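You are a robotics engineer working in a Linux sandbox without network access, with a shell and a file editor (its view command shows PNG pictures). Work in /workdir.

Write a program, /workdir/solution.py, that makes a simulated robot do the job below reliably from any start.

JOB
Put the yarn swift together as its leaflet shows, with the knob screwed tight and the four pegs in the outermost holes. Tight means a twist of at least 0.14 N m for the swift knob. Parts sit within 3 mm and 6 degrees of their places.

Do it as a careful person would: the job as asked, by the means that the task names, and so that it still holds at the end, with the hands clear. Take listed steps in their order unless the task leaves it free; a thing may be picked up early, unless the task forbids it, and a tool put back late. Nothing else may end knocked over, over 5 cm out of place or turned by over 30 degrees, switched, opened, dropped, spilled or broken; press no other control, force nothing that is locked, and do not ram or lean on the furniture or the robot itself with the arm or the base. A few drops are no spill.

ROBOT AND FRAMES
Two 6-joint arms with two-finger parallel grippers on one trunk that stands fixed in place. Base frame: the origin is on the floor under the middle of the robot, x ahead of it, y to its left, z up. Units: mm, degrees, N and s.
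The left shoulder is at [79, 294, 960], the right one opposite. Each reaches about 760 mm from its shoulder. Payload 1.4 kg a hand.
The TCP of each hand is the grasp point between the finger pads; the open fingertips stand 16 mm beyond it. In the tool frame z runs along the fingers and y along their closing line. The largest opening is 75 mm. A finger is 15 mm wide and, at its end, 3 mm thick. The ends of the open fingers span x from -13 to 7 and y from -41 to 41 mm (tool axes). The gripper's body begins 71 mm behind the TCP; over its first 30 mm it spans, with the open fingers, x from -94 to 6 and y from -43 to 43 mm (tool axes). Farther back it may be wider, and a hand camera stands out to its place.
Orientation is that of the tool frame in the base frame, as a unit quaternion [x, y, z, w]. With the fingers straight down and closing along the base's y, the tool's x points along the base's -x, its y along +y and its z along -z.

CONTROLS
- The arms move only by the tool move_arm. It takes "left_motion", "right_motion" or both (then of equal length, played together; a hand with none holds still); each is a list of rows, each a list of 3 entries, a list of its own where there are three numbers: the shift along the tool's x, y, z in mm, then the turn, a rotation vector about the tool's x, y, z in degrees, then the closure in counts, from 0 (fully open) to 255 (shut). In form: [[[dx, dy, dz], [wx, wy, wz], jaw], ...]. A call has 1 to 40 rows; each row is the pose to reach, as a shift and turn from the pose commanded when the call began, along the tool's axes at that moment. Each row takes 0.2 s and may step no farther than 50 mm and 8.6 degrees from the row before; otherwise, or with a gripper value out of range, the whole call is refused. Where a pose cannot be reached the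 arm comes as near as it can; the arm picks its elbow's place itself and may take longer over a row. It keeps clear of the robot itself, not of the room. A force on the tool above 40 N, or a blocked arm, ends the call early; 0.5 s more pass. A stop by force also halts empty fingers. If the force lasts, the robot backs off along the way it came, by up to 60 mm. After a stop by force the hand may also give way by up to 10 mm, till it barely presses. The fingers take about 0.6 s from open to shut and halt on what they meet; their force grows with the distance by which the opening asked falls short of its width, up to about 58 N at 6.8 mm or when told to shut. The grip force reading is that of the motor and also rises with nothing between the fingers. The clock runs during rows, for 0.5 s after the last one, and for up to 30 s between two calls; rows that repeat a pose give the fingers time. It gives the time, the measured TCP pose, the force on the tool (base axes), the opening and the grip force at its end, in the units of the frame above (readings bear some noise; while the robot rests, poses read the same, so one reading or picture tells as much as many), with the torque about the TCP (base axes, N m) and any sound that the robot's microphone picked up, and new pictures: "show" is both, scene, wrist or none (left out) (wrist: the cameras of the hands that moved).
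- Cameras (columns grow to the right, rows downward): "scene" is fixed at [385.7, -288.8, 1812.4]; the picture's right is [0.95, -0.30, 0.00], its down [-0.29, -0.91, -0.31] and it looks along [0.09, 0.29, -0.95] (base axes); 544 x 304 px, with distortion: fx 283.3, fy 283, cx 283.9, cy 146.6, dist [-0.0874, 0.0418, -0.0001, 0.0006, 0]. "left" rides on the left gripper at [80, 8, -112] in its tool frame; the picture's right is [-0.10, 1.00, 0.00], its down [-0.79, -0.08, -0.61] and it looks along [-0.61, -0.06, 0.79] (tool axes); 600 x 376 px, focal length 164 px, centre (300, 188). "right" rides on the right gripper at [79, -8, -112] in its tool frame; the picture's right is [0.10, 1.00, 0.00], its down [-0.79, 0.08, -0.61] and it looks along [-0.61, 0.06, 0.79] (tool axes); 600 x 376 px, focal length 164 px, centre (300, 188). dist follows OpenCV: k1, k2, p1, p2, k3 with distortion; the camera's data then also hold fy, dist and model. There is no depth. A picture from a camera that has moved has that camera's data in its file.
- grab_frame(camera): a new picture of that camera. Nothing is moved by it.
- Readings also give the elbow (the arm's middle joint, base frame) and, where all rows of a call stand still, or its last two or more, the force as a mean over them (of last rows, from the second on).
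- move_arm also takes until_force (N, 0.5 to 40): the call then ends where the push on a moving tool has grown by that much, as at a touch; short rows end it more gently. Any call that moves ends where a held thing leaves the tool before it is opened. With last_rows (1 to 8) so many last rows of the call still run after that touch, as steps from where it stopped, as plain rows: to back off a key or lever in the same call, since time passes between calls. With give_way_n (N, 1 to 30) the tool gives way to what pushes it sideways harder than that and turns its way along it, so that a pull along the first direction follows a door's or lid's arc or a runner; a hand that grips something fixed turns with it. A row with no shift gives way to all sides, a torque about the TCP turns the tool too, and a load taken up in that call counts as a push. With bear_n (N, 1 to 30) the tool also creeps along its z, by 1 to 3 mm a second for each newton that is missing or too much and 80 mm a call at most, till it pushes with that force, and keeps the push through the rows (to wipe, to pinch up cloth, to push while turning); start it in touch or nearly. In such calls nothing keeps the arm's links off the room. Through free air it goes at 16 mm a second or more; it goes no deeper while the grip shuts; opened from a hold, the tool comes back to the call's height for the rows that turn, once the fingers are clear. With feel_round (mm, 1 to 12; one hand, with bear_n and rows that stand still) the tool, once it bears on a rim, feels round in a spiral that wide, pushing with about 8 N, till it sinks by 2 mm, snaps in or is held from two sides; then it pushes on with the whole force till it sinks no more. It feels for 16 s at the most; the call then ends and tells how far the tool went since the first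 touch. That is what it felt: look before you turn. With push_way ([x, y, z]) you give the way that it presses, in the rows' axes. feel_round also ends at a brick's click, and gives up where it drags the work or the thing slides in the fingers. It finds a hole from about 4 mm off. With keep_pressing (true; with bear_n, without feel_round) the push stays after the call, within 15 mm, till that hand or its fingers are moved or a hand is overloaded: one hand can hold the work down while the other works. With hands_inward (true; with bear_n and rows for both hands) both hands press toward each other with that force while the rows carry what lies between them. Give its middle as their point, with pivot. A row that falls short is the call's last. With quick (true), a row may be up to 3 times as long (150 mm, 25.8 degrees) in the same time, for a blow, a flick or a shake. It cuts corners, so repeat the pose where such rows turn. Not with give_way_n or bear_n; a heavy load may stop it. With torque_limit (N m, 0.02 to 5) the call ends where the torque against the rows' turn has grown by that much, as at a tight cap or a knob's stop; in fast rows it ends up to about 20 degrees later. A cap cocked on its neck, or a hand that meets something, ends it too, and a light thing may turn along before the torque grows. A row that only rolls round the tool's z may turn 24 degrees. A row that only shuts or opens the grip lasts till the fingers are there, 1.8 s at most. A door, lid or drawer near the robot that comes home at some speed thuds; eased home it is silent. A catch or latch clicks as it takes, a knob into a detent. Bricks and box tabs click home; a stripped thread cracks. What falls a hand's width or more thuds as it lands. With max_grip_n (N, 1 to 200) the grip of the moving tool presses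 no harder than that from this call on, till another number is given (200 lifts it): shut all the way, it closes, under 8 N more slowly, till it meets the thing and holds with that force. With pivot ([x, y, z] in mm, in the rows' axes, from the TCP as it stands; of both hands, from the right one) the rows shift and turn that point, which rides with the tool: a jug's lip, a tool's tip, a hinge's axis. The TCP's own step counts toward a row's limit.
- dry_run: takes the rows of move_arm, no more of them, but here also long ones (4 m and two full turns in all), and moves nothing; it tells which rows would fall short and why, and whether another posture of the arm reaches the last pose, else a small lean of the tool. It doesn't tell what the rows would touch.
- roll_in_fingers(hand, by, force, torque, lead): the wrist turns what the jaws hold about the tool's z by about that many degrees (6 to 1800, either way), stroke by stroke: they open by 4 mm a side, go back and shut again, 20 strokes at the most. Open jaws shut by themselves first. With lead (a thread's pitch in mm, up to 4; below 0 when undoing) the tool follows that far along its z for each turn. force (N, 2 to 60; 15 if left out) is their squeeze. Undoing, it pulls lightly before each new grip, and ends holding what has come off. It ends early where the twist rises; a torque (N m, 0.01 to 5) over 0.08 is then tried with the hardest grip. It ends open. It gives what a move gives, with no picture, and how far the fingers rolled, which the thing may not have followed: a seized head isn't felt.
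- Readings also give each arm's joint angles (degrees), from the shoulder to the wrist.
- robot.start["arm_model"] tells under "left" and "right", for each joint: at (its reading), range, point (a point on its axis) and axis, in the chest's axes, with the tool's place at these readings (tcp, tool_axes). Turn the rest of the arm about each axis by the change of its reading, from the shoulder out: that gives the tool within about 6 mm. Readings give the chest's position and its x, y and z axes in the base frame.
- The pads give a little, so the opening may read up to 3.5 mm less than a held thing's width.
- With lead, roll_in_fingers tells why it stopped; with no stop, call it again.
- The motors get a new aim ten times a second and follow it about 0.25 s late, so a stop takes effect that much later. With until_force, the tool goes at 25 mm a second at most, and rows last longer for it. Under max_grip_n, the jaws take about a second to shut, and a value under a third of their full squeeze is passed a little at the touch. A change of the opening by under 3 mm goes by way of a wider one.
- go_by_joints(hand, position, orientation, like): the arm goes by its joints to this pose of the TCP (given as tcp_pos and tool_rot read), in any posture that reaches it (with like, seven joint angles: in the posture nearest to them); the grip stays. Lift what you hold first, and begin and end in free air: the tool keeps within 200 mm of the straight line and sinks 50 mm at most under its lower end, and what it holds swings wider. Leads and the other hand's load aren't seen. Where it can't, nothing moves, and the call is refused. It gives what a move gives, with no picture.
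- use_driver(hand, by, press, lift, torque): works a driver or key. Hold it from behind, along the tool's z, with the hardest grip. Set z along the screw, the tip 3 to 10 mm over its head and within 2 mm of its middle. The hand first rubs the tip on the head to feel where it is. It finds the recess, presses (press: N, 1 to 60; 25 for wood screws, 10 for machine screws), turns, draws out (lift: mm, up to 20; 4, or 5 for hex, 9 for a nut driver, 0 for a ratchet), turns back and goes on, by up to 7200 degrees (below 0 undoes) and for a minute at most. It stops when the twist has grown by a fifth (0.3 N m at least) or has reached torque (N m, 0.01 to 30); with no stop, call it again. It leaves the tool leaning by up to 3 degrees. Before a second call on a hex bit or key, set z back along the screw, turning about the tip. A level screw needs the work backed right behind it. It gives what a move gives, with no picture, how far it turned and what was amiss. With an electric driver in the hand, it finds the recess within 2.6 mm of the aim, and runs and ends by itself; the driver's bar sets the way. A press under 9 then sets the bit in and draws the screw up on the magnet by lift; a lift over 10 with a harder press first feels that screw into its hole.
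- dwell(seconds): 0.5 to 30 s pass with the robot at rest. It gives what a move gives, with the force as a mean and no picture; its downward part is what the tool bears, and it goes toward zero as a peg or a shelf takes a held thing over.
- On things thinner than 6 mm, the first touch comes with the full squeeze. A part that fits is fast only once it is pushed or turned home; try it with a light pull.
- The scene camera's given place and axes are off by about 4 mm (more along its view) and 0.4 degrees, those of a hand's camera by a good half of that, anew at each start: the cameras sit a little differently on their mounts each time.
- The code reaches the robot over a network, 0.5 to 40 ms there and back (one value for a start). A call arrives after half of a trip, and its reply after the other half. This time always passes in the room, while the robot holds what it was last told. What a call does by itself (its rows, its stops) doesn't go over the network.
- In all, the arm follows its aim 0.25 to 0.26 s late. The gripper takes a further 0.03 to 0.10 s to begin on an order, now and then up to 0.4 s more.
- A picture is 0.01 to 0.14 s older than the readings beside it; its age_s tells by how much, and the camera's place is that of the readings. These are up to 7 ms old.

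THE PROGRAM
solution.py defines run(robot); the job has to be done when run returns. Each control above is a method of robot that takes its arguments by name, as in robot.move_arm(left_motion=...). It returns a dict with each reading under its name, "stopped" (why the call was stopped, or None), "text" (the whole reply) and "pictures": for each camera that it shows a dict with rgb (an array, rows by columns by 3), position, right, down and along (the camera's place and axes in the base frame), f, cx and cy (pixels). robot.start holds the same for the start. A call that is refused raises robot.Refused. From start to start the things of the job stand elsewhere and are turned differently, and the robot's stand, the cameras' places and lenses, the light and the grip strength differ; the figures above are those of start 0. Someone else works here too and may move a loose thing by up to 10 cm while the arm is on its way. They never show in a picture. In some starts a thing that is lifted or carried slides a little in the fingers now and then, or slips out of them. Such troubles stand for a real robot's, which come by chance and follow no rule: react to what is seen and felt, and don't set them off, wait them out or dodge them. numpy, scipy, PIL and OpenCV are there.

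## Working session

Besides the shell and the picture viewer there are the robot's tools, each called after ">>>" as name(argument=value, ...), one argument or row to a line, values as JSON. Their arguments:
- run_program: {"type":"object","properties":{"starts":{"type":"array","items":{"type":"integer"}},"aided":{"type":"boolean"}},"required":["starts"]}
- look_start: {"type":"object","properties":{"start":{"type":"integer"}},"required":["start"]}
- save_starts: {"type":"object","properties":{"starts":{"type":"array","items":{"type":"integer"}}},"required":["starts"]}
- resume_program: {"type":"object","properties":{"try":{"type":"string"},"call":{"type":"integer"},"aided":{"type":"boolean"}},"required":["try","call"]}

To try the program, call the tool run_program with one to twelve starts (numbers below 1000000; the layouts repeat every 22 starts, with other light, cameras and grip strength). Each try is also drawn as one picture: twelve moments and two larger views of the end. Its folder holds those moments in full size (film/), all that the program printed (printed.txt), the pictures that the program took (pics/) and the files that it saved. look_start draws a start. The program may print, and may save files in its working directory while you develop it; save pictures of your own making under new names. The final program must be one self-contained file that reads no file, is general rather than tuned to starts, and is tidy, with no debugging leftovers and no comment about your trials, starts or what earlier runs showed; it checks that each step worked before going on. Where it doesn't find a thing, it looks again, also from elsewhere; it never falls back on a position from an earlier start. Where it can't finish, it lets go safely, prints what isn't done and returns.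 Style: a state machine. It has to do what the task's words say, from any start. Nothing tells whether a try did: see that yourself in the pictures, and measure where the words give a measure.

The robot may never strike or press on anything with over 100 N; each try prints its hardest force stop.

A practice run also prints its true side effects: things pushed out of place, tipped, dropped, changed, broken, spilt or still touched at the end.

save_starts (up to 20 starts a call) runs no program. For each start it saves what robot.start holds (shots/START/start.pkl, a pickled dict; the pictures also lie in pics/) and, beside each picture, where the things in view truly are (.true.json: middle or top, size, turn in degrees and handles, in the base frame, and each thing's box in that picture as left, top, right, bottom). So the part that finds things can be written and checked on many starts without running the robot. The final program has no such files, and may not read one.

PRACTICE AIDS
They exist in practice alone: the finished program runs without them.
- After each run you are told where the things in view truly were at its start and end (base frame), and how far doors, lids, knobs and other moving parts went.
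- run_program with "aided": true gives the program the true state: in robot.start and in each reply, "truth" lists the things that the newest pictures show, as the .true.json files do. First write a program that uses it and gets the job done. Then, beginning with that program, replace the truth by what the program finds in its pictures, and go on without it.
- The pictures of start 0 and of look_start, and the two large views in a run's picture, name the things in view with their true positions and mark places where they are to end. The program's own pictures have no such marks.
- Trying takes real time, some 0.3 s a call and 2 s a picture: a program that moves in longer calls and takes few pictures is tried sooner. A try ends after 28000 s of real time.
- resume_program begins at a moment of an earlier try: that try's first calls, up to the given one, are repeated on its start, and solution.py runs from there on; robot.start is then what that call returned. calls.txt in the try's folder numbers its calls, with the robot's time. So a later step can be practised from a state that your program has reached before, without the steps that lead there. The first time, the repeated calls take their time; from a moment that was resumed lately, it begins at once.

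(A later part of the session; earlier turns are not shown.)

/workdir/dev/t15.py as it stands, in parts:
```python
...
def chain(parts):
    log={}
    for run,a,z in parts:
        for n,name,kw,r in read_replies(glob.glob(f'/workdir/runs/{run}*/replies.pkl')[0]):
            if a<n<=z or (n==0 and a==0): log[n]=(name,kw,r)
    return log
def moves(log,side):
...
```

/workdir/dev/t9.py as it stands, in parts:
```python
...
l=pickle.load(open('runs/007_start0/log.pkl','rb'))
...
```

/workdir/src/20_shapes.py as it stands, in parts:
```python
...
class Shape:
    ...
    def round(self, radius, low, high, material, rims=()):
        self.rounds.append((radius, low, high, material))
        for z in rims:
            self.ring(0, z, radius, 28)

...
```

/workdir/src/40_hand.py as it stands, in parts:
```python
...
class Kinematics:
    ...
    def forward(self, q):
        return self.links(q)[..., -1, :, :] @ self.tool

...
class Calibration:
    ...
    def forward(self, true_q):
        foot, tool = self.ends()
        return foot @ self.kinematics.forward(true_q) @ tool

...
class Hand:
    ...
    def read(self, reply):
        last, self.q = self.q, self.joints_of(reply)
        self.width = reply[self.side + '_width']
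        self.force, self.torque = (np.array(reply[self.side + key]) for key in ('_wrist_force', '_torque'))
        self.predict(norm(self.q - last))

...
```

```bash
cd /workdir; cat > /tmp/t.py <<'E'
__name__='x'; exec(open('/workdir/dev/t15.py').read())
log=chain([('011',0,49),('012',49,112),('015',112,189),('018',189,266),('020',266,999)]); K,out=moves(log,'right')
for n,cs,q,q2,r in out:
  if n in (20,60,171,180,240,246,252,256,264) or n>265:
    j=np.array(r['right_joint angles'])[K.JOINTS]
    print(n,j,(q2-j).round(2),(K.forward(j)[:3,3]-r['right_tcp_pos']).round(1),r['right_tcp_pos'],[l for l in r['text'].split('\n') if not l.startswith(('left_', 'right_', 'chest', 't:'))])
print(K.points,K.axes,K.tool,K.at)
E
python /tmp/t.py | sed 's/  */ /g'; head -30 dev/e4.py; sed -n 1,60p dev/t9.py
```

```text
60 [37.3 52.7 53. 55.4 92.1 4.9] [ 0.02 0.05 -0.17 0.06 -0.07 0.04] [-0.1 -0.6 -0.4] [474.1, 12.8, 870.4] ["right joints allow a turn about the tool's z of: [110.0, -120.0]"]
171 [ 8. 48.3 77.1 36.2 92.2 3.6] [ 0.02 -0.03 0.04 -0.02 0.03 -0.03] [ 0.1 -0.1 -0. ] [541.5, -236.1, 800.9] ["right joints allow a turn about the tool's z of: [110.0, -120.0]"]
180 [37.1 52.9 54.1 54.6 92.3 4. ] [-0. 0.06 -0.11 0.1 -0.08 -0. ] [ 0.2 -0.2 0. ] [474.2, 8.8, 863.2] ["right joints allow a turn about the tool's z of: [110.0, -120.0]"]
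240 [37. 54.5 58.5 48.2 92. 4.2] [-0.02 -0.05 0.05 -0.04 -0.09 -0.06] [ 0. -0.1 -0.2] [476.8, 10.7, 831.5] ["right joints allow a turn about the tool's z of: [110.0, -120.0]"]
246 [ 47.7 31.6 93.4 44.6 101.9 35.1] [ 0.01 -0.01 0.06 0.05 -0.06 0.05] [0.5 0.1 0.2] [337.0, -9.6, 848.9] ["right joints allow a turn about the tool's z of: [80.0, -160.0]"]
252 [ 33.3 29.5 107.4 29. 85.2 -13.4] [ 0.01 0.09 -0.01 0.01 0.12 0.07] [0.1 0.3 0.5] [374.1, -89.6, 807.7] ["right joints allow a turn about the tool's z of: [140.0, -100.0]"]
256 [ 0.6 52. 68.4 41.4 87.9 -6.5] [ 0.07 -0.07 0.2 -0.15 0.12 0.03] [ 0.2 -0.3 0.2] [563.0, -293.5, 808.2] ["right joints allow a turn about the tool's z of: [120.0, -110.0]"]
264 [ 0.8 56.3 71.8 33.7 87.4 -6.5] [ 0.04 0.09 -0.06 0.09 -0.06 -0.04] [ 0.3 -0.5 0.5] [562.6, -290.1, 760.1] ["right joints allow a turn about the tool's z of: [130.0, -110.0]"]
266 [ 0.9 54.2 70. 37.8 87.5 -6.6] [-0.01 -0.05 0.2 -0.23 -0.04 -0.02] [ 0. -0.1 0.3] [563.1, -290.0, 784.0] ["right joints allow a turn about the tool's z of: [130.0, -110.0]"]
267 [ 33.7 64.5 30.8 76.8 69.4 -56.6] [ 0.05 -0.14 0.39 -0.16 -0.05 0.1 ] [ 0.9 -0.2 0.5] [476.1, 7.1, 866.8] ["right joints allow a turn about the tool's z of: [10.0, -60.0]"]
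269 [ 34. 64.4 32.8 74.2 70. -56.5] [ 0.02 -0.04 0.17 -0.08 -0.06 -0.05] [ 0.4 -0.2 0.4] [479.1, 10.0, 858.9] ["right joints allow a turn about the tool's z of: [10.0, -60.0]"]
271 [ 34.1 67.3 27.5 76.8 70.2 -56.4] [ 0.05 -0.14 0.35 -0.22 0.02 -0.07] [ 0.3 -0.3 0.4] [481.6, 12.1, 857.1] ["right joints allow a turn about the tool's z of: [0.0, -60.0]"]
273 [ 34.2 69.8 23.7 77.6 70.1 -55.8] [ 0.01 -0.34 0.69 -0.46 0.08 0.08] [-0.2 -0. 0.1] [485.3, 15.8, 852.5] ["right joints allow a turn about the tool's z of: [0.0, -60.0]"]
275 [ 33.9 71.1 22.2 79.1 70.1 -56.1] [ 0.01 -0.06 0.21 -0.1 -0.04 -0.01] [ 0.3 -0.1 0.3] [483.7, 11.6, 847.2] ["right joints allow a turn about the tool's z of: [0.0, -60.0]"]
[[ 59.98 -300.02 919.2 ]
 [ 76.98 -310.63 960.1 ]
 [ 97.77 -323.54 1223. ]
 [ 311.52 -457.12 1233.2 ]
 [ 345.51 -478.44 1159.6 ]
 [ 312.12 -457.92 1123.9 ]] [[ 0. 0. 1. ]
 [ 0.53 0.85 0. ]
 [ 0.53 0.85 0. ]
 [ 0.53 0.85 0. ]
 [-0.85 0.53 -0.01]
 [ 0. -0.01 -1. ]] [[ -1. 0.01 0. 268.52]
 [ 0.01 1. -0.01 -459.11]
 [ -0. -0.01 -1. 992.8 ]
 [ 0. 0. 0. 1. ]] [-31.97 5.33 96.1 78.06 90.53 -31.39]
def run(robot):
    import os
    print('can read dev:', os.path.exists('/workdir/dev/lib0.py'), os.getcwd())
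    R = Arm(robot, 'right'); k=R.kin
    T=pose(tool_rot(30,20),(480,-60,880))
    r=robot.go_by_joints(hand='right',position=list(T[:3,3]),orientation=list(Rot.from_matrix(T[:3,:3]).as_quat())); R.take(r); R.cmd=T.copy(); print(r['text'][:200], R.T[:3,3]-T[:3,3])
    rng=np.random.default_rng(1); rec=[]
    db=np.array([.25,.7,.35,.45,.42,.4]); mid=np.array([0,-.12,0,0,0,0])
    for trial in range(48):
        mode='ABCD'[trial%4]
        G=pose(tool_rot(30+rng.normal()*2,20+rng.normal()),np.array([480,-60,880])+rng.normal(size=3)*(12 if trial%8<4 else 2.5))
        qg=k.ik(G)[0]; errs=[]
        for it in range(7):
            q=k.ik(R.T)[0]; qc=k.ik(R.cmd)[0]; d=qg-q; lag=qc-q
            if mode=='A': new=qc+d*(1 if it else 1)
            elif mode=='B':
                want=mid+np.sign(d)*db*.8
                new=qg+np.where((abs(d)>.06)&((want-lag)*d>0),want,lag) if it else qg+mid+db*np.sign(d)
            elif mode=='C':
                want=mid+np.sign(d)*db*.8
                new=qg+lag+np.clip(abs(d)/.3,0,1)*np.where((want-lag)*d>0,want-lag,0)*(.6 if it else 1)
            if mode=='D':
                new=qg+mid if it==0 else qc+d*.8
                path=[k.fk(q+(new-q)*.5)]+[k.fk(new+db*a*(-1)**i) for i,a in enumerate((1.3,1.15,1.0,.85,.7,.5,.3,0))]
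                r=robot.move_arm(right_motion=R.rows(path,0)); R.take(r); R.cmd=path[-1]
            else: R.go(k.fk(new))
            errs.append(R.T[:3,3]-G[:3,3]); rec.append((mode,trial,it,qg,k.ik(R.cmd)[0],k.ik(R.T)[0],errs[-1]))
    for mode in 'ABCD':
        E=np.array([r[-1] for r in rec if r[0]==mode]).reshape(-1,7,3)
        print(mode,'xy',np.sqrt((E[...,:2]**2).sum(2).mean(0)).round(2),'z',np.sqrt((E[...,2]**2).mean(0)).round(2),'best',np.linalg.norm(E,axis=2).min(1).round(1))
exec(open('/workdir/dev/vis0.py').read())
from show import tile
np.set_printoptions(linewidth=220,suppress=True,precision=2)
l=pickle.load(open('runs/007_start0/log.pkl','rb'))
M={'left':pose(rotv(np.radians([-28.44,-31.37,91.79])),[79.56,7.84,-111.79]),'right':pose(rotv(np.radians([-30.58,-27.72,81.09])),[79.49,-7.8,-111.35])}
F=np.array([[5,22.7,-66],[5,22.7,-52],[5,5.5,-15],[5,1.3,15],[-2,0,15],[-12,0,3],[-50,0,-40.]])
NS=[3,14,10,3,5,12]
def pts(F,width):
    P=[];T=[];S=[]
    for sg in (-1,1):
        G=(F+[0,width/2,0])*[1,sg,1]
        for i,(a,b,n) in enumerate(zip(G,G[1:],NS)):
            if i>=3 and width<25: continue
            s=(np.arange(n)[:,None]+.5)/n; P.append(a+s*(b-a)); T.append(np.tile((b-a)*sg,(n,1)))
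    return np.vstack(P),np.vstack(T)
class FV(View):
    def edges(self,things):
        Q,T=pts(F,self.width); uv=self.project(Q)[0]; d=self.project(Q+T*.001)[0]-uv; d/=np.linalg.norm(d,axis=1)[:,None]
        n=np.c_[-d[:,1],d[:,0]]
        return dict(Q=Q,uv=uv,n=n,owner=np.zeros(len(Q),int),expect=np.tile([.6,0,0],(len(Q),1)),weight=np.ones(len(Q)))
groups=[]
for side in ('left','right'):
    groups.append((side,[(x['pic'],x['width']) for x in l if x['side']==side and x['tag'][:3]=='jaw']))
    for s in range(1,40): groups.append((side,[(pickle.load(open(f'shots/{s}/start.pkl','rb'))['pictures'][side],74.9)]))
dummy=Node('f',np.eye(4))
V=[]
for side,pics in groups:
    mount=Node('m',pose(None,M[side][:3,3]),None,None,(2.2,2.2,2.2,.25,.25,.25)); cam=Node('c',pose(M[side][:3,:3]),mount)
    vs=[]
    for p,w in pics: v=FV(p,cam); v.width=w; vs.append(v)
    V.append((side,mount,vs))
F0=F.copy()
for it in range(7):
    A=np.eye(F.size)/9; b=-(F-F0).ravel()/9; X_=[]; rs=[]
    for side,mount,vs in V:
        T0=pose(None,M[side][:3,3]); mount.T=T0.copy()
        e=vs[0].edges(0); a=np.arange(-6,6.1,1.5); C=np.stack(np.meshgrid(a,a,a),-1).reshape(-1,3)
        sc=vs[0].search(e,e['Q'][None]-C[:,None],1.5)-(C**2).sum(1)*.0005; mount.T=pose(None,C[sc.argmax()])@T0
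        out=fit(vs,[dummy],(3,2))
        Jf=[];Jc=[]
        for v,e in zip(vs,out['es']):
            u0=v.project(pts(F,v.width)[0])[0]; J=[];K=[]
            for k in range(F.size):
                G=F.copy(); G.flat[k]+=.01; J.append(((v.project(pts(G,v.width)[0])[0]-u0)*e['n']).sum(1)/.01)
            T1=mount.T.copy()
            for k in range(6):
                mount.T=T1@twist(np.eye(6)[k]*.01); K.append(((v.project(e['Q'])[0]-u0)*e['n']).sum(1)/.01)
            mount.T=T1; Jf.append(np.array(J).T); Jc.append(np.array(K).T)
        w=np.sqrt(out['w'])/.4; D=inv(T0)@mount.T; x=np.r_[D[:3,3],np.degrees(vec_of(D[:3,:3]))]; X_.append(x)
        if out['good'].mean()<.5: continue
        Jf=np.vstack([np.vstack(Jf)*w[:,None],np.zeros((6,F.size))]); Jc=np.vstack([np.vstack(Jc)*w[:,None],np.diag(1/mount.sigma)]); r=np.r_[out['res']*w,-x/mount.sigma]
        Q=np.linalg.qr(Jc)[0]; Jf-=Q@(Q.T@Jf); r-=Q@(Q.T@r); A+=Jf.T@Jf; b+=Jf.T@r; rs.append(np.sqrt((out['w']*out['res']**2).sum()/out['w'].sum()))
    F+=np.linalg.solve(A,b).reshape(F.shape); X_=np.array(X_)
    print(len(rs),np.mean(rs),X_.mean(0),X_.std(0))
print(F.round(2).tolist()); print(X_[0],X_[40]); print(out['spread'])
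ims=[]
for g in (0,40,5,50):
    side,mount,vs=V[g]
    for v in vs[::2][:2 if g in(0,40) else 1]: ims.append(draw(v,v.edges(0),None,2)[300:560,340:860])
cv2.imwrite('v/s.png',tile(ims,3))
```

```bash
cd /workdir; ls; ls src dev runs | head -120; wc -l src/*.py dev/*.py
```

```text
dev
pics
runs
shots
solution.py
src
start0
v
dev:
cams.pkl
e1.py
e2.py
e3.py
e4.py
fake.py
geo.pkl
head.py
leaf.py
lib0.py
log.py
mask_left.npy
mask_right.npy
mk
ov.py
p0.py
p_follow.py
p_frames.py
p_save.py
p_wide.py
rp.py
show.py
t1.py
t10.py
t11.py
t12.py
t13.py
t14.py
t15.py
t16.py
t17.py
t2.py
t3.py
t4.py
t5.py
t6.py
t7.py
t8.py
t9.py
vis0.py
x1.py
x2.py
x3.py
x4.py
x5.py
x6.py
x7.py
x8.py

runs:
002_start1
004_start0
005_start0
005_start1
006_start0
006_start1
007_start0
008_start0
009_start0
010_start0
011_start0
012_start0
013_start0
014_start0
015_start0
016_start0
017_start0
018_start0
019_start0
020_start0

src:
10_math.py
20_shapes.py
30_vision.py
40_hand.py
50_bench.py
70_skills.py
   117 src/10_math.py
   176 src/20_shapes.py
   207 src/30_vision.py
   297 src/40_hand.py
   162 src/50_bench.py
   192 src/70_skills.py
    12 dev/e1.py
    42 dev/e2.py
    25 dev/e3.py
    31 dev/e4.py
    22 dev/fake.py
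   104 dev/head.py
    18 dev/leaf.py
   123 dev/lib0.py
    28 dev/log.py
    12 dev/ov.py
     1 dev/p0.py
     6 dev/p_follow.py
     6 dev/p_frames.py
     8 dev/p_save.py
     7 dev/p_wide.py
    12 dev/rp.py
    15 dev/show.py
    14 dev/t1.py
    21 dev/t10.py
    13 dev/t11.py
    13 dev/t12.py
    17 dev/t13.py
    15 dev/t14.py
    25 dev/t15.py
    16 dev/t16.py
    18 dev/t17.py
    16 dev/t2.py
    17 dev/t3.py
    52 dev/t4.py
    38 dev/t5.py
    12 dev/t6.py
    29 dev/t7.py
    30 dev/t8.py
    60 dev/t9.py
   239 dev/vis0.py
    39 dev/x1.py
    19 dev/x2.py
    16 dev/x3.py
     8 dev/x4.py
    23 dev/x5.py
    27 dev/x6.py
    20 dev/x7.py
    34 dev/x8.py
  2454 total
```

```bash
cd /workdir; cat src/10_math.py src/20_shapes.py
```

```text
"""Puts a yarn swift together as its leaflet shows.

The joints are soft and their readings lie, so all places are measured with the hand cameras:
each picture is matched against the edges of the known parts, which corrects both the places of
the parts and an error model of the arm. Units are mm and degrees; poses are 4 x 4 matrices in a
world frame that is tied to the parts board.
"""
import itertools

import cv2
import numpy as np
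from scipy.spatial.transform import Rotation

X, Y, Z = np.eye(3)
inv, norm = np.linalg.inv, np.linalg.norm


class Trouble(Exception):
    """A step did not work out."""


# ---------------------------------------------------------------------------------------- poses

def unit(v):
    return v / (norm(v, axis=-1, keepdims=True) + 1e-12)


def rot(v):
    """Rotation matrices of rotation vectors."""
    v = np.asarray(v, float)
    return Rotation.from_rotvec(v.reshape(-1, 3), degrees=True).as_matrix().reshape(v.shape + (3,))


def spin(axis, angle):
    return rot(np.multiply.outer(angle, axis))


def pose(R=np.eye(3), p=(0, 0, 0)):
    T = np.zeros(np.broadcast_shapes(np.shape(R)[:-2], np.shape(p)[:-1]) + (4, 4))
    T[..., :3, :3], T[..., :3, 3], T[..., 3, 3] = R, p, 1
    return T


def shift(p):
    return pose(p=p)


def twist(x):
    """The pose of a shift and a rotation vector."""
    x = np.asarray(x, float)
    return pose(rot(x[..., 3:]), x[..., :3])


def untwist(T):
    return np.concatenate([T[..., :3, 3], Rotation.from_matrix(T[..., :3, :3]).as_rotvec(degrees=True)], -1)


def about(point, R):
    """The motion that turns by R round a point."""
    return shift(point) @ pose(R) @ shift(-np.asarray(point))


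def apply(T, points):
    moved = np.atleast_2d(points) @ T[..., :3, :3].swapaxes(-1, -2) + T[..., None, :3, 3]
    return moved[..., 0, :] if np.ndim(points) == 1 else moved


def frame(axes, origin):
    return pose(Rotation.from_matrix(np.transpose(axes)).as_matrix(), origin)


def between(A, B, shares):
    """Poses on the straight way from A to B."""
    return A @ twist(np.multiply.outer(shares, untwist(inv(A) @ B)))


def above(T, height):
    return shift(np.multiply.outer(height, Z)) @ T


def eased(length, speed):
    """Shares of a way, one a row, that begin and end slowly."""
    n = int(length / speed * 1.5) + 2
    return .5 - .5 * np.cos(np.pi * np.arange(1, n + 1) / n)


def bearing(v):
    return np.degrees(np.arctan2(v[..., 1], v[..., 0]))


def wrap(angle, period=360):
    return (angle + period / 2) % period - period / 2


def lean(T):
    return np.degrees(np.arccos(np.clip(T[2, 2], -1, 1)))


def upright(T):
    """The pose T without its lean."""
    return pose(spin(Z, bearing(T[:3, 0])), T[:3, 3])


def aim(heading, pitch, roll=0.):
    """Tool axes with the fingers down, then leant toward the heading by pitch, and sideways by roll."""
    return spin(Z, heading) @ spin(-Y, pitch) @ np.diag([-1., 1., -1.]) @ spin(X, roll)


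def grid(*axes):
    return np.array(list(itertools.product(*axes)), float)


def root(cov):
    values, vectors = np.linalg.eigh(cov)
    return vectors * np.sqrt(np.maximum(values, 0))


# ---------------------------------------------------------------------------------------- parts

TABLE_TOP, BOARD_TOP = 740., 749.
BOARD_HALF = np.array([400.1, 149.8])
BOLT_TIP = 82.
PIN = 16.
OUTER_HOLE = 200.
WEIGHTS = dict(foot=.9, spacer=.25, lower=1.4, upper=1.4)

UNKNOWN, BLUE, BIRCH, BEECH, WALNUT, NYLON, BLACK, STEEL, HOLE = range(9)
COLOURS = np.array([[128, 128, 128], [105, 128, 142], [190, 168, 122], [180, 142, 90], [125, 85, 62],
                    [215, 212, 200], [50, 50, 52], [128, 128, 128], [60, 40, 22]], float)


class Shape:
    """Boxes and upright cylinders, with the edges that a camera sees of them."""

    def __init__(self, length, width, height):
        self.length, self.width, self.height = length, width, height
        self.boxes, self.rounds, self.holes, self.edges = [], [], [], []

    @staticmethod
    def segment(a, b, step=4.):
        a, b = np.array(a, float), np.array(b, float)
        n = max(3, round(norm(b - a) / step))
        return a + np.outer(np.arange(n) + .5, b - a) / n, np.tile((b - a) / n, (n, 1))

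    def ring(self, x, z, radius, n):
        out = spin(Z, np.arange(n) * 360 / n)
        self.edges.append((out[:, :, 0] * radius + (x, 0, z), out[:, :, 1] * 2 * np.pi * radius / n))

    def prism(self, outline, half):
        for (x0, z0), (x1, z1) in zip(outline, outline[1:] + outline[:1]):
            self.edges += [self.segment((x0, y, z0), (x1, y, z1)) for y in (-half, half)]
            self.edges.append(self.segment((x0, -half, z0), (x0, half, z0)))

    def hole(self, x, z, radius):
        self.holes.append((x, z, radius))
        self.ring(x, z, radius, 14)

    def round(self, radius, low, high, material, rims=()):
        self.rounds.append((radius, low, high, material))
        for z in rims:
            self.ring(0, z, radius, 28)

    def outline(self, eye):
        """Points and tangents of all edges, with the flanks of the cylinders as seen from the eye."""
        edges = list(self.edges)
        for radius, low, high, _ in self.rounds:
            half = np.degrees(np.arccos(radius / max(norm(eye[:2]), radius)))
            for foot in spin(Z, bearing(eye) + np.array([-half, half]))[:, :, 0] * radius:
                edges.append(self.segment(foot + Z * low, foot + Z * high, 3.))
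        return np.vstack([p for p, _ in edges]), np.vstack([t for _, t in edges])

    def cast(self, eye, rays):
        """For each ray: how far it goes, the material that it meets and whether that faces up."""
        depth, material, top = np.full(len(rays), np.inf), np.zeros(len(rays), int), np.zeros(len(rays), bool)
        with np.errstate(all='ignore'):
            spans = []
            for low, high, stuff in self.boxes:
                a, b = (low - eye) / rays, (high - eye) / rays
                near = np.minimum(a, b)
                spans.append((near.max(1), np.maximum(a, b).min(1), near[:, 2], stuff))
            square, middle = (rays[:, :2] ** 2).sum(1), -rays[:, :2] @ eye[:2]
            for radius, low, high, stuff in self.rounds:
                half = np.sqrt(middle ** 2 - square * (eye[:2] @ eye[:2] - radius ** 2))
                a, b = (low - eye[2]) / rays[:, 2], (high - eye[2]) / rays[:, 2]
                cap = np.minimum(a, b)
                spans.append((np.maximum((middle - half) / square, cap),
                              np.minimum((middle + half) / square, np.maximum(a, b)), cap, stuff))
            for enter, leave, cap, stuff in spans:
                hit = (enter < leave) & (enter > 0) & (enter < depth)
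                depth[hit], material[hit], top[hit] = enter[hit], stuff, (enter == cap)[hit]
            met = eye + rays * depth[:, None]
            for x, z, radius in self.holes:
                through = eye + rays * ((z - eye[2]) / rays[:, 2:])
                material[top & (abs(met[:, 2] - z) < 1.5) & (np.hypot(through[:, 0] - x, through[:, 1]) < radius)] = HOLE
        return depth, material, top

    def distance(self, points):
        gaps = [abs(points - np.add(low, high) / 2) - np.subtract(high, low) / 2 for low, high, _ in self.boxes]
        gaps += [np.stack([norm(points[..., :2], axis=-1) - radius,
                           abs(points[..., 2] - (low + high) / 2) - (high - low) / 2], -1)
                 for radius, low, high, _ in self.rounds]
        return np.min([norm(np.maximum(g, 0), axis=-1) + np.minimum(g.max(-1), 0) for g in gaps], 0)

    def hull(self):
        """Points that stand for the shape when it is carried past other things."""
        half = self.width / 2
        if self.boxes:
            return grid(np.linspace(-.5, .5, self.length // 14) * self.length, (-half, half), (0, self.height))
        around = spin(Z, np.arange(0, 360, 60))[:, :, 0] * half
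        return np.vstack([around + Z * z for z in np.linspace(0, self.height, 2 + self.height // 25)])


def notched_bar(length, width, height, notch, notch_up, material, holes):
    shape = Shape(length, width, height)
    end, side, gap, low, high, middle = length / 2 - .1, width / 2 - .1, notch / 2 + .1, .85, height - .3, height / 2
    whole, cut = (low, high) if notch_up else (high, low)
    shape.prism([(-end, whole), (end, whole), (end, cut), (gap, cut), (gap, middle), (-gap, middle), (-gap, cut),
                 (-end, cut)], side)
    shape.boxes += [((-end, -side, low), (-gap, side, high), material), ((gap, -side, low), (end, side, high), material),
                    ((-gap - 1, -side, min(whole, middle)), (gap + 1, side, max(whole, middle)), material)]
    for x, radius in holes:
        shape.hole(x, middle if notch_up and x == 0 else high, radius)
    return shape


def disc(radius, height, below, above, bore, material):
    """A short cylinder whose rounded rims show `below` and `above` mm inside its faces."""
    shape = Shape(2 * radius, 2 * radius, height)
    shape.round(radius, below, height - above, material, (below, height - above))
    if bore:
        shape.hole(0, height, bore)
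    return shape


def make_shapes():
    holes = [(0, 4.1)] + [(x * side, 3.85) for x in (120, 160, OUTER_HOLE) for side in (-1, 1)]
    base = notched_bar(220, 36, 20, 36.7, True, WALNUT, [])
    base.round(3.3, 10, BOLT_TIP, STEEL)
    peg = Shape(13.7, 13.7, 126)
    peg.round(3.8, 0, PIN, WALNUT)
    peg.round(6.85, PIN, 110, WALNUT, (PIN,))
    peg.round(8.5, 115, 121, WALNUT)
    rack = Shape(200, 32, 20)
    rack.prism([(-100.2, 0), (100.2, 0), (100.2, 20.1), (-100.2, 20.1)], 16.1)
    rack.boxes.append(((-100.2, -16.1, 0), (100.2, 16.1, 20.1), BIRCH))
    board = Shape(800, 300, 0)
    corners = np.c_[BOARD_HALF * [(-1, -1), (1, -1), (1, 1), (-1, 1)], np.zeros(4)]
    board.edges += [Shape.segment(a, b, 6.) for a, b in zip(corners, np.roll(corners, 1, 0))]
    board.boxes += [(corners[0] - Z * .2, corners[2], BLUE), (corners[0] - Z * 9, corners[2] - Z * .2, BIRCH)]
    return dict(board=board, rack=rack, base=base, peg=peg,
                foot=notched_bar(220, 36, 20, 36.7, False, WALNUT, [(0, 4.4)]),
                lower=notched_bar(440, 30, 18, 30.6, True, BEECH, holes),
                upper=notched_bar(440, 30, 18, 30.6, False, BEECH, holes),
                spacer=disc(18., 22, 1.46, .35, 4.1, NYLON),
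                washer=disc(13.85, 12, 1., .3, 4.25, WALNUT),
                knob=disc(15.2, 20, 1., 2.2, 0, BLACK))


SHAPES = make_shapes()


class Node:
    """A pose relative to a parent, with its uncertainty and the correction of a fit under way."""

    def __init__(self, T, parent=None, sigma=0., kind=None):
        self.T, self.parent, self.kind = T, parent, kind
        self.cov = np.diag(np.square(sigma) * np.ones(6))
        self.fix = np.zeros(6)

    @property
    def shape(self):
        return SHAPES[self.kind]

    def world(self):
        local = self.T @ twist(self.fix) if self.fix.any() else self.T
        return local if self.parent is None else self.parent.world() @ local

    def lineage(self):
        return [self] + (self.parent.lineage() if self.parent else [])

    def doubt(self, sigma, axes=None):
        """Add uncertainty, given in the node's own axes or in those of a world pose."""
        T = np.eye(4) if axes is None else inv(self.world()) @ axes
        R = T[:3, :3]
        spread = np.block([[R, np.radians(np.cross(T[:3, 3], R.T).T)], [np.zeros((3, 3)), R]]) * sigma
        self.cov = self.cov + spread @ spread.T

    def put(self, T, parent, sigma):
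        """Place the node at the world pose T, to ride on the parent from now on."""
        self.T, self.parent = T if parent is None else inv(parent.world()) @ T, parent
        self.cov = np.diag(np.square(sigma) * np.ones(6))
```

```bash
cd /workdir; cat src/30_vision.py
```

```text
# --------------------------------------------------------------------------------------- vision

TINTS = np.array([[1 / 3, 1 / 3, 1 / 3], [1, 0, -1], [-.5, 1, -.5]], np.float32).T
SCATTER = np.vstack([np.zeros(6), np.random.default_rng(0).normal(size=(1500, 6))])


def tints(rgb):
    """Log brightness and two log colour ratios; their differences don't depend on the light."""
    return np.log(np.maximum(rgb, 0) + 6) @ TINTS


def sample(image, uv):
    return cv2.remap(image, uv.astype(np.float32), None, cv2.INTER_CUBIC, borderMode=cv2.BORDER_REPLICATE)


def select(edges, which):
    return {key: value[which] for key, value in edges.items()}


class View:
    """One picture, taken from the pose of a node."""

    def __init__(self, picture, node):
        self.node, self.f, self.centre = node, picture['f'], np.array([picture['cx'] - .5, picture['cy'] - .5])
        rgb = picture['rgb']
        if picture.get('dist') is not None:
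            lens, plain = (np.array([[self.f, 0, self.centre[0]], [0, f, self.centre[1]], [0, 0, 1]])
                           for f in (picture.get('fy', self.f), self.f))
            rgb = cv2.undistort(rgb, lens, np.array(picture['dist'], float), None, plain)
        self.rgb = rgb.astype(np.float32)
        self.soft = cv2.GaussianBlur(self.rgb, (0, 0), .7)
        self.hidden = np.ones(rgb.shape[:2], np.uint8)
        self.hidden[3:-3, 3:-3] = 0

    def project(self, points):
        seen = apply(inv(self.node.world()), points)
        return seen[..., :2] / np.maximum(seen[..., 2:], 1.) * self.f + self.centre, seen

    def pixels(self, uv):
        rows, columns = self.hidden.shape
        return (uv[..., 1] + .5).clip(0, rows - 1).astype(int), (uv[..., 0] + .5).clip(0, columns - 1).astype(int)

    def shows(self, uv):
        return self.hidden[self.pixels(uv)] == 0

    def hide(self, points):
        """Leave out what lies behind the convex hull of these points."""
        hull = cv2.convexHull(np.round(self.project(points)[0]).astype(np.int32))
        cv2.fillConvexPoly(self.hidden, hull, 1)
        cv2.polylines(self.hidden, [hull], True, 1, 3)

    def cast(self, things, uv):
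        camera = self.node.world()
        rays = unit(np.c_[(uv - self.centre) / self.f, np.ones(len(uv))] @ camera[:3, :3].T)
        depth, material, top = np.full(len(uv), np.inf), np.zeros(len(uv), int), np.ones(len(uv), bool)
        for thing in things:
            into = inv(thing.world())
            d, m, t = thing.shape.cast(apply(into, camera[:3, 3]), rays @ into[:3, :3].T)
            hit = d < depth
            depth[hit], material[hit], top[hit] = d[hit], m[hit], t[hit]
        return depth, material, top

    def facing(self, points, tangents):
        """Pixels of edge points, the normals there and the length that each stands for."""
        uv, seen = self.project(points)
        along = (self.project(points + tangents * .01)[0] - uv) * 100
        return uv, unit(along[:, ::-1] * (-1, 1)), norm(along, axis=1) * (seen[:, 2] > 25)

    def edges(self, things, of=None):
        """The edges that the picture should show, with the change of tint expected across each."""
        eye, parts = self.node.world()[:3, 3], []
        for index, thing in enumerate(things):
            if of is None or thing in of:
                T = thing.world()
                points, tangents = thing.shape.outline(apply(inv(T), eye))
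                parts.append((apply(T, points), tangents @ T[:3, :3].T, np.full(len(points), index)))
        points, tangents, owner = (np.concatenate(column) for column in zip(*parts))
        uv, normal, span = self.facing(points, tangents)
        e = dict(point=points, uv=uv, normal=normal, owner=owner, weight=np.minimum(span / 4, 1))
        e = select(e, (span > 0) & self.shows(uv))
        e = select(e, self.cast(things, e['uv'])[0] > norm(e['point'] - eye, axis=1) - 1.)
        beside = e['uv'] + np.multiply.outer([-.8, .8, -2.2, 2.2], e['normal'])
        material, top = (a.reshape(4, -1) for a in self.cast(things, beside.reshape(-1, 2))[1:])
        tint = np.log(COLOURS[material] * np.where(top | (material == HOLE), 1, .75)[..., None]) @ TINTS
        e['expect'] = (tint[1] - tint[0]) * ~np.isin(material[:2], (UNKNOWN, STEEL)).any(0)[:, None]
        alone = ((material[:2] == material[2:]) & (top[:2] == top[2:])).all(0)
        e['weight'] *= np.where(alone, 1, .25) * np.where(material[0] != material[1], 1, .25 * (top[0] != top[1]))
        return select(e, e['weight'] > 0)

    def measure(self, e, reach):
        """Offsets and scores of the three likeliest edges within reach of each expected one."""
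        steps = np.arange(-reach - 2, reach + 2.01, .5)
        uv = e['uv'][:, None] + steps[:, None] * e['normal'][:, None]
        along = e['normal'][:, None, ::-1] * (-1, 1)
        profile = sum(sample(self.soft, uv + k * along) for k in (-1, 0, 1)) / 3
        slope = norm(profile[:, 2:] - profile[:, :-2], axis=2)
        before, here, after = slope[:, 2:-4], slope[:, 3:-3], slope[:, 4:-2]
        tint = tints(profile)
        change = tint[:, 8:] - tint[:, :-8]
        size, wanted = norm(change, axis=2), norm(e['expect'], axis=1)[:, None]
        alike = np.einsum('nsk,nk->ns', unit(change), unit(e['expect']))
        score = np.where(wanted > 0, np.clip(2 * alike - .6, 0, 1) * np.minimum(size / np.maximum(.6 * wanted, .15), 1),
                         np.minimum(2 * size, .6))
        score *= (here >= before) * (here > after) * np.clip((here - 2) / 6, 0, 1)
        score *= self.shows(uv[:, 2:-6]) * self.shows(uv[:, 6:-2])
        score *= np.sqrt(here / (cv2.dilate(here, np.ones((1, 11))) + 1e-6))
        offset = steps[4:-4] + np.clip(.25 * (before - after) / np.minimum(before - 2 * here + after, -1e-6), -.5, .5)
        best = np.argsort(-score, axis=1)[:, :3]
        return np.take_along_axis(offset, best, 1), np.take_along_axis(score, best, 1)

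    def agreement(self, e, points, blur):
        """How well the picture bears out the edges e at each of several sets of points."""
        tint = cv2.GaussianBlur(tints(self.rgb), (0, 0), blur)
        slope = np.dstack([cv2.Sobel(tint, -1, 1, 0), cv2.Sobel(tint, -1, 0, 1)]) * blur * .47
        slope[self.hidden > 0] = 0
        probe = unit(e['expect']) / np.maximum(norm(e['expect'], axis=1), .3)[:, None]
        probe = np.hstack([probe * e['normal'][:, :1], probe * e['normal'][:, 1:]])
        found = np.einsum('knc,nc->kn', slope[self.pixels(self.project(points)[0])], probe)
        return np.tanh(found) @ e['weight'] / (e['weight'].sum() + 1e-6)


def align(view, things, node):
    """Search the node's uncertainty coarsely for the pose that suits the picture best."""
    carries_camera = node in view.node.lineage()
    moved = [thing for thing in things if (node in thing.lineage()) != carries_camera]
    spread, unspread = root(node.cov), np.linalg.pinv(node.cov, 1e-9)
    for scale, blur in ((1.3, 3.), (.5, 2.), (.2, 1.3)):
        e = view.edges(things, moved)
        telling = np.flatnonzero(e['weight'] * norm(e['expect'], axis=1) > .05)
        if len(telling) < 6:
            return
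        e = select(e, telling[::1 + len(telling) // 250])
        fixes = node.fix + scale * SCATTER @ spread.T
        now = node.world()
        motions = now @ inv(twist(node.fix)) @ twist(fixes) @ inv(now)
        score = view.agreement(e, apply(inv(motions) if carries_camera else motions, e['point']), blur)
        node.fix = fixes[np.argmax(score - .003 * ((fixes @ unspread) * fixes).sum(1))]


class Fit:
    """The corrections of all uncertain nodes that lay the things' edges on those in the pictures."""

    def __init__(self, views, things, reaches=(5, 3, 2)):
        self.views, self.things = views, things
        lineages = (item.lineage() for item in things + [view.node for view in views])
        self.nodes = [node for node in dict.fromkeys(itertools.chain(*lineages)) if node.cov.any()]
        self.roots = [root(node.cov) for node in self.nodes]
        self.x = np.concatenate([np.linalg.pinv(r, 1e-5) @ node.fix for r, node in zip(self.roots, self.nodes)])
        self.information = np.eye(len(self.x))
        self.seen, self.matched = np.zeros((2, len(things)))
        for reach in reaches:
            self.improve(reach)
        for node in self.nodes:
            node.fix = np.zeros(6)

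    def rates(self, view, e):
        """How far each edge moves across itself in the picture, for each unknown."""
        seen = view.project(e['point'])[1]
        pull = np.c_[e['normal'], -(e['normal'] * seen[:, :2]).sum(1) / seen[:, 2]] * view.f / seen[:, 2:]
        pull = pull @ view.node.world()[:3, :3].T
        columns = []
        for node, spread in zip(self.nodes, self.roots):
            T = node.world()
            sign = np.array([node in t.lineage() for t in self.things], float)[e['owner']] - (node in view.node.lineage())
            moment = np.radians(np.cross(e['point'] - T[:3, 3], pull))
            columns.append(np.c_[pull @ T[:3, :3], moment @ T[:3, :3]] @ spread * sign[:, None])
        return np.hstack(columns)

    def improve(self, reach):
        found = [(view, view.edges(self.things)) for view in self.views]
        found = [(self.rates(view, e), *view.measure(e, reach), e['weight'], e['owner'])
                 for view, e in found if len(e['uv'])]
        if not found:
            return
        rates, offsets, scores, weight, owner = (np.concatenate(column) for column in zip(*found))
        step, rows = np.zeros(len(self.x)), np.arange(len(rates))
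        for width in np.geomspace(reach * .8, max(.5, reach * .2), 7):
            trust = scores / (1 + ((offsets - (rates @ step)[:, None]) / width) ** 2) ** 2
            chosen = rows, trust.argmax(1)
            gain = trust[chosen] * weight / max(width, .7) ** 2
            self.information = rates.T @ (rates * gain[:, None]) + np.eye(len(step))
            step = np.linalg.solve(self.information, rates.T @ (gain * offsets[chosen]) - self.x)
        self.x += step
        for node, spread, x in zip(self.nodes, self.roots, self.x.reshape(-1, 6)):
            node.fix = spread @ x
        good = (abs(offsets[chosen] - rates @ step) < 1) & (scores[chosen] > .25)
        self.seen, self.matched = (np.bincount(owner, w, len(self.things)) for w in (weight, weight * good))

    def shown(self, *things):
        """How much edge of these things the pictures should show, in pieces of four pixels."""
        return sum(self.seen[self.things.index(thing)] for thing in things)

    def match(self, *things):
        """The share of that edge which was found."""
        return sum(self.matched[self.things.index(thing)] for thing in things) / (self.shown(*things) + 1e-6)

    def corrected(self, node):
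        i = self.nodes.index(node)
        return node.T @ twist(self.roots[i] @ self.x[6 * i:6 * i + 6])

    def keep(self):
        cov = inv(self.information)
        for i, (node, spread) in enumerate(zip(self.nodes, self.roots)):
            node.T = self.corrected(node)
            node.cov = spread @ cov[6 * i:6 * i + 6, 6 * i:6 * i + 6] @ spread.T
```

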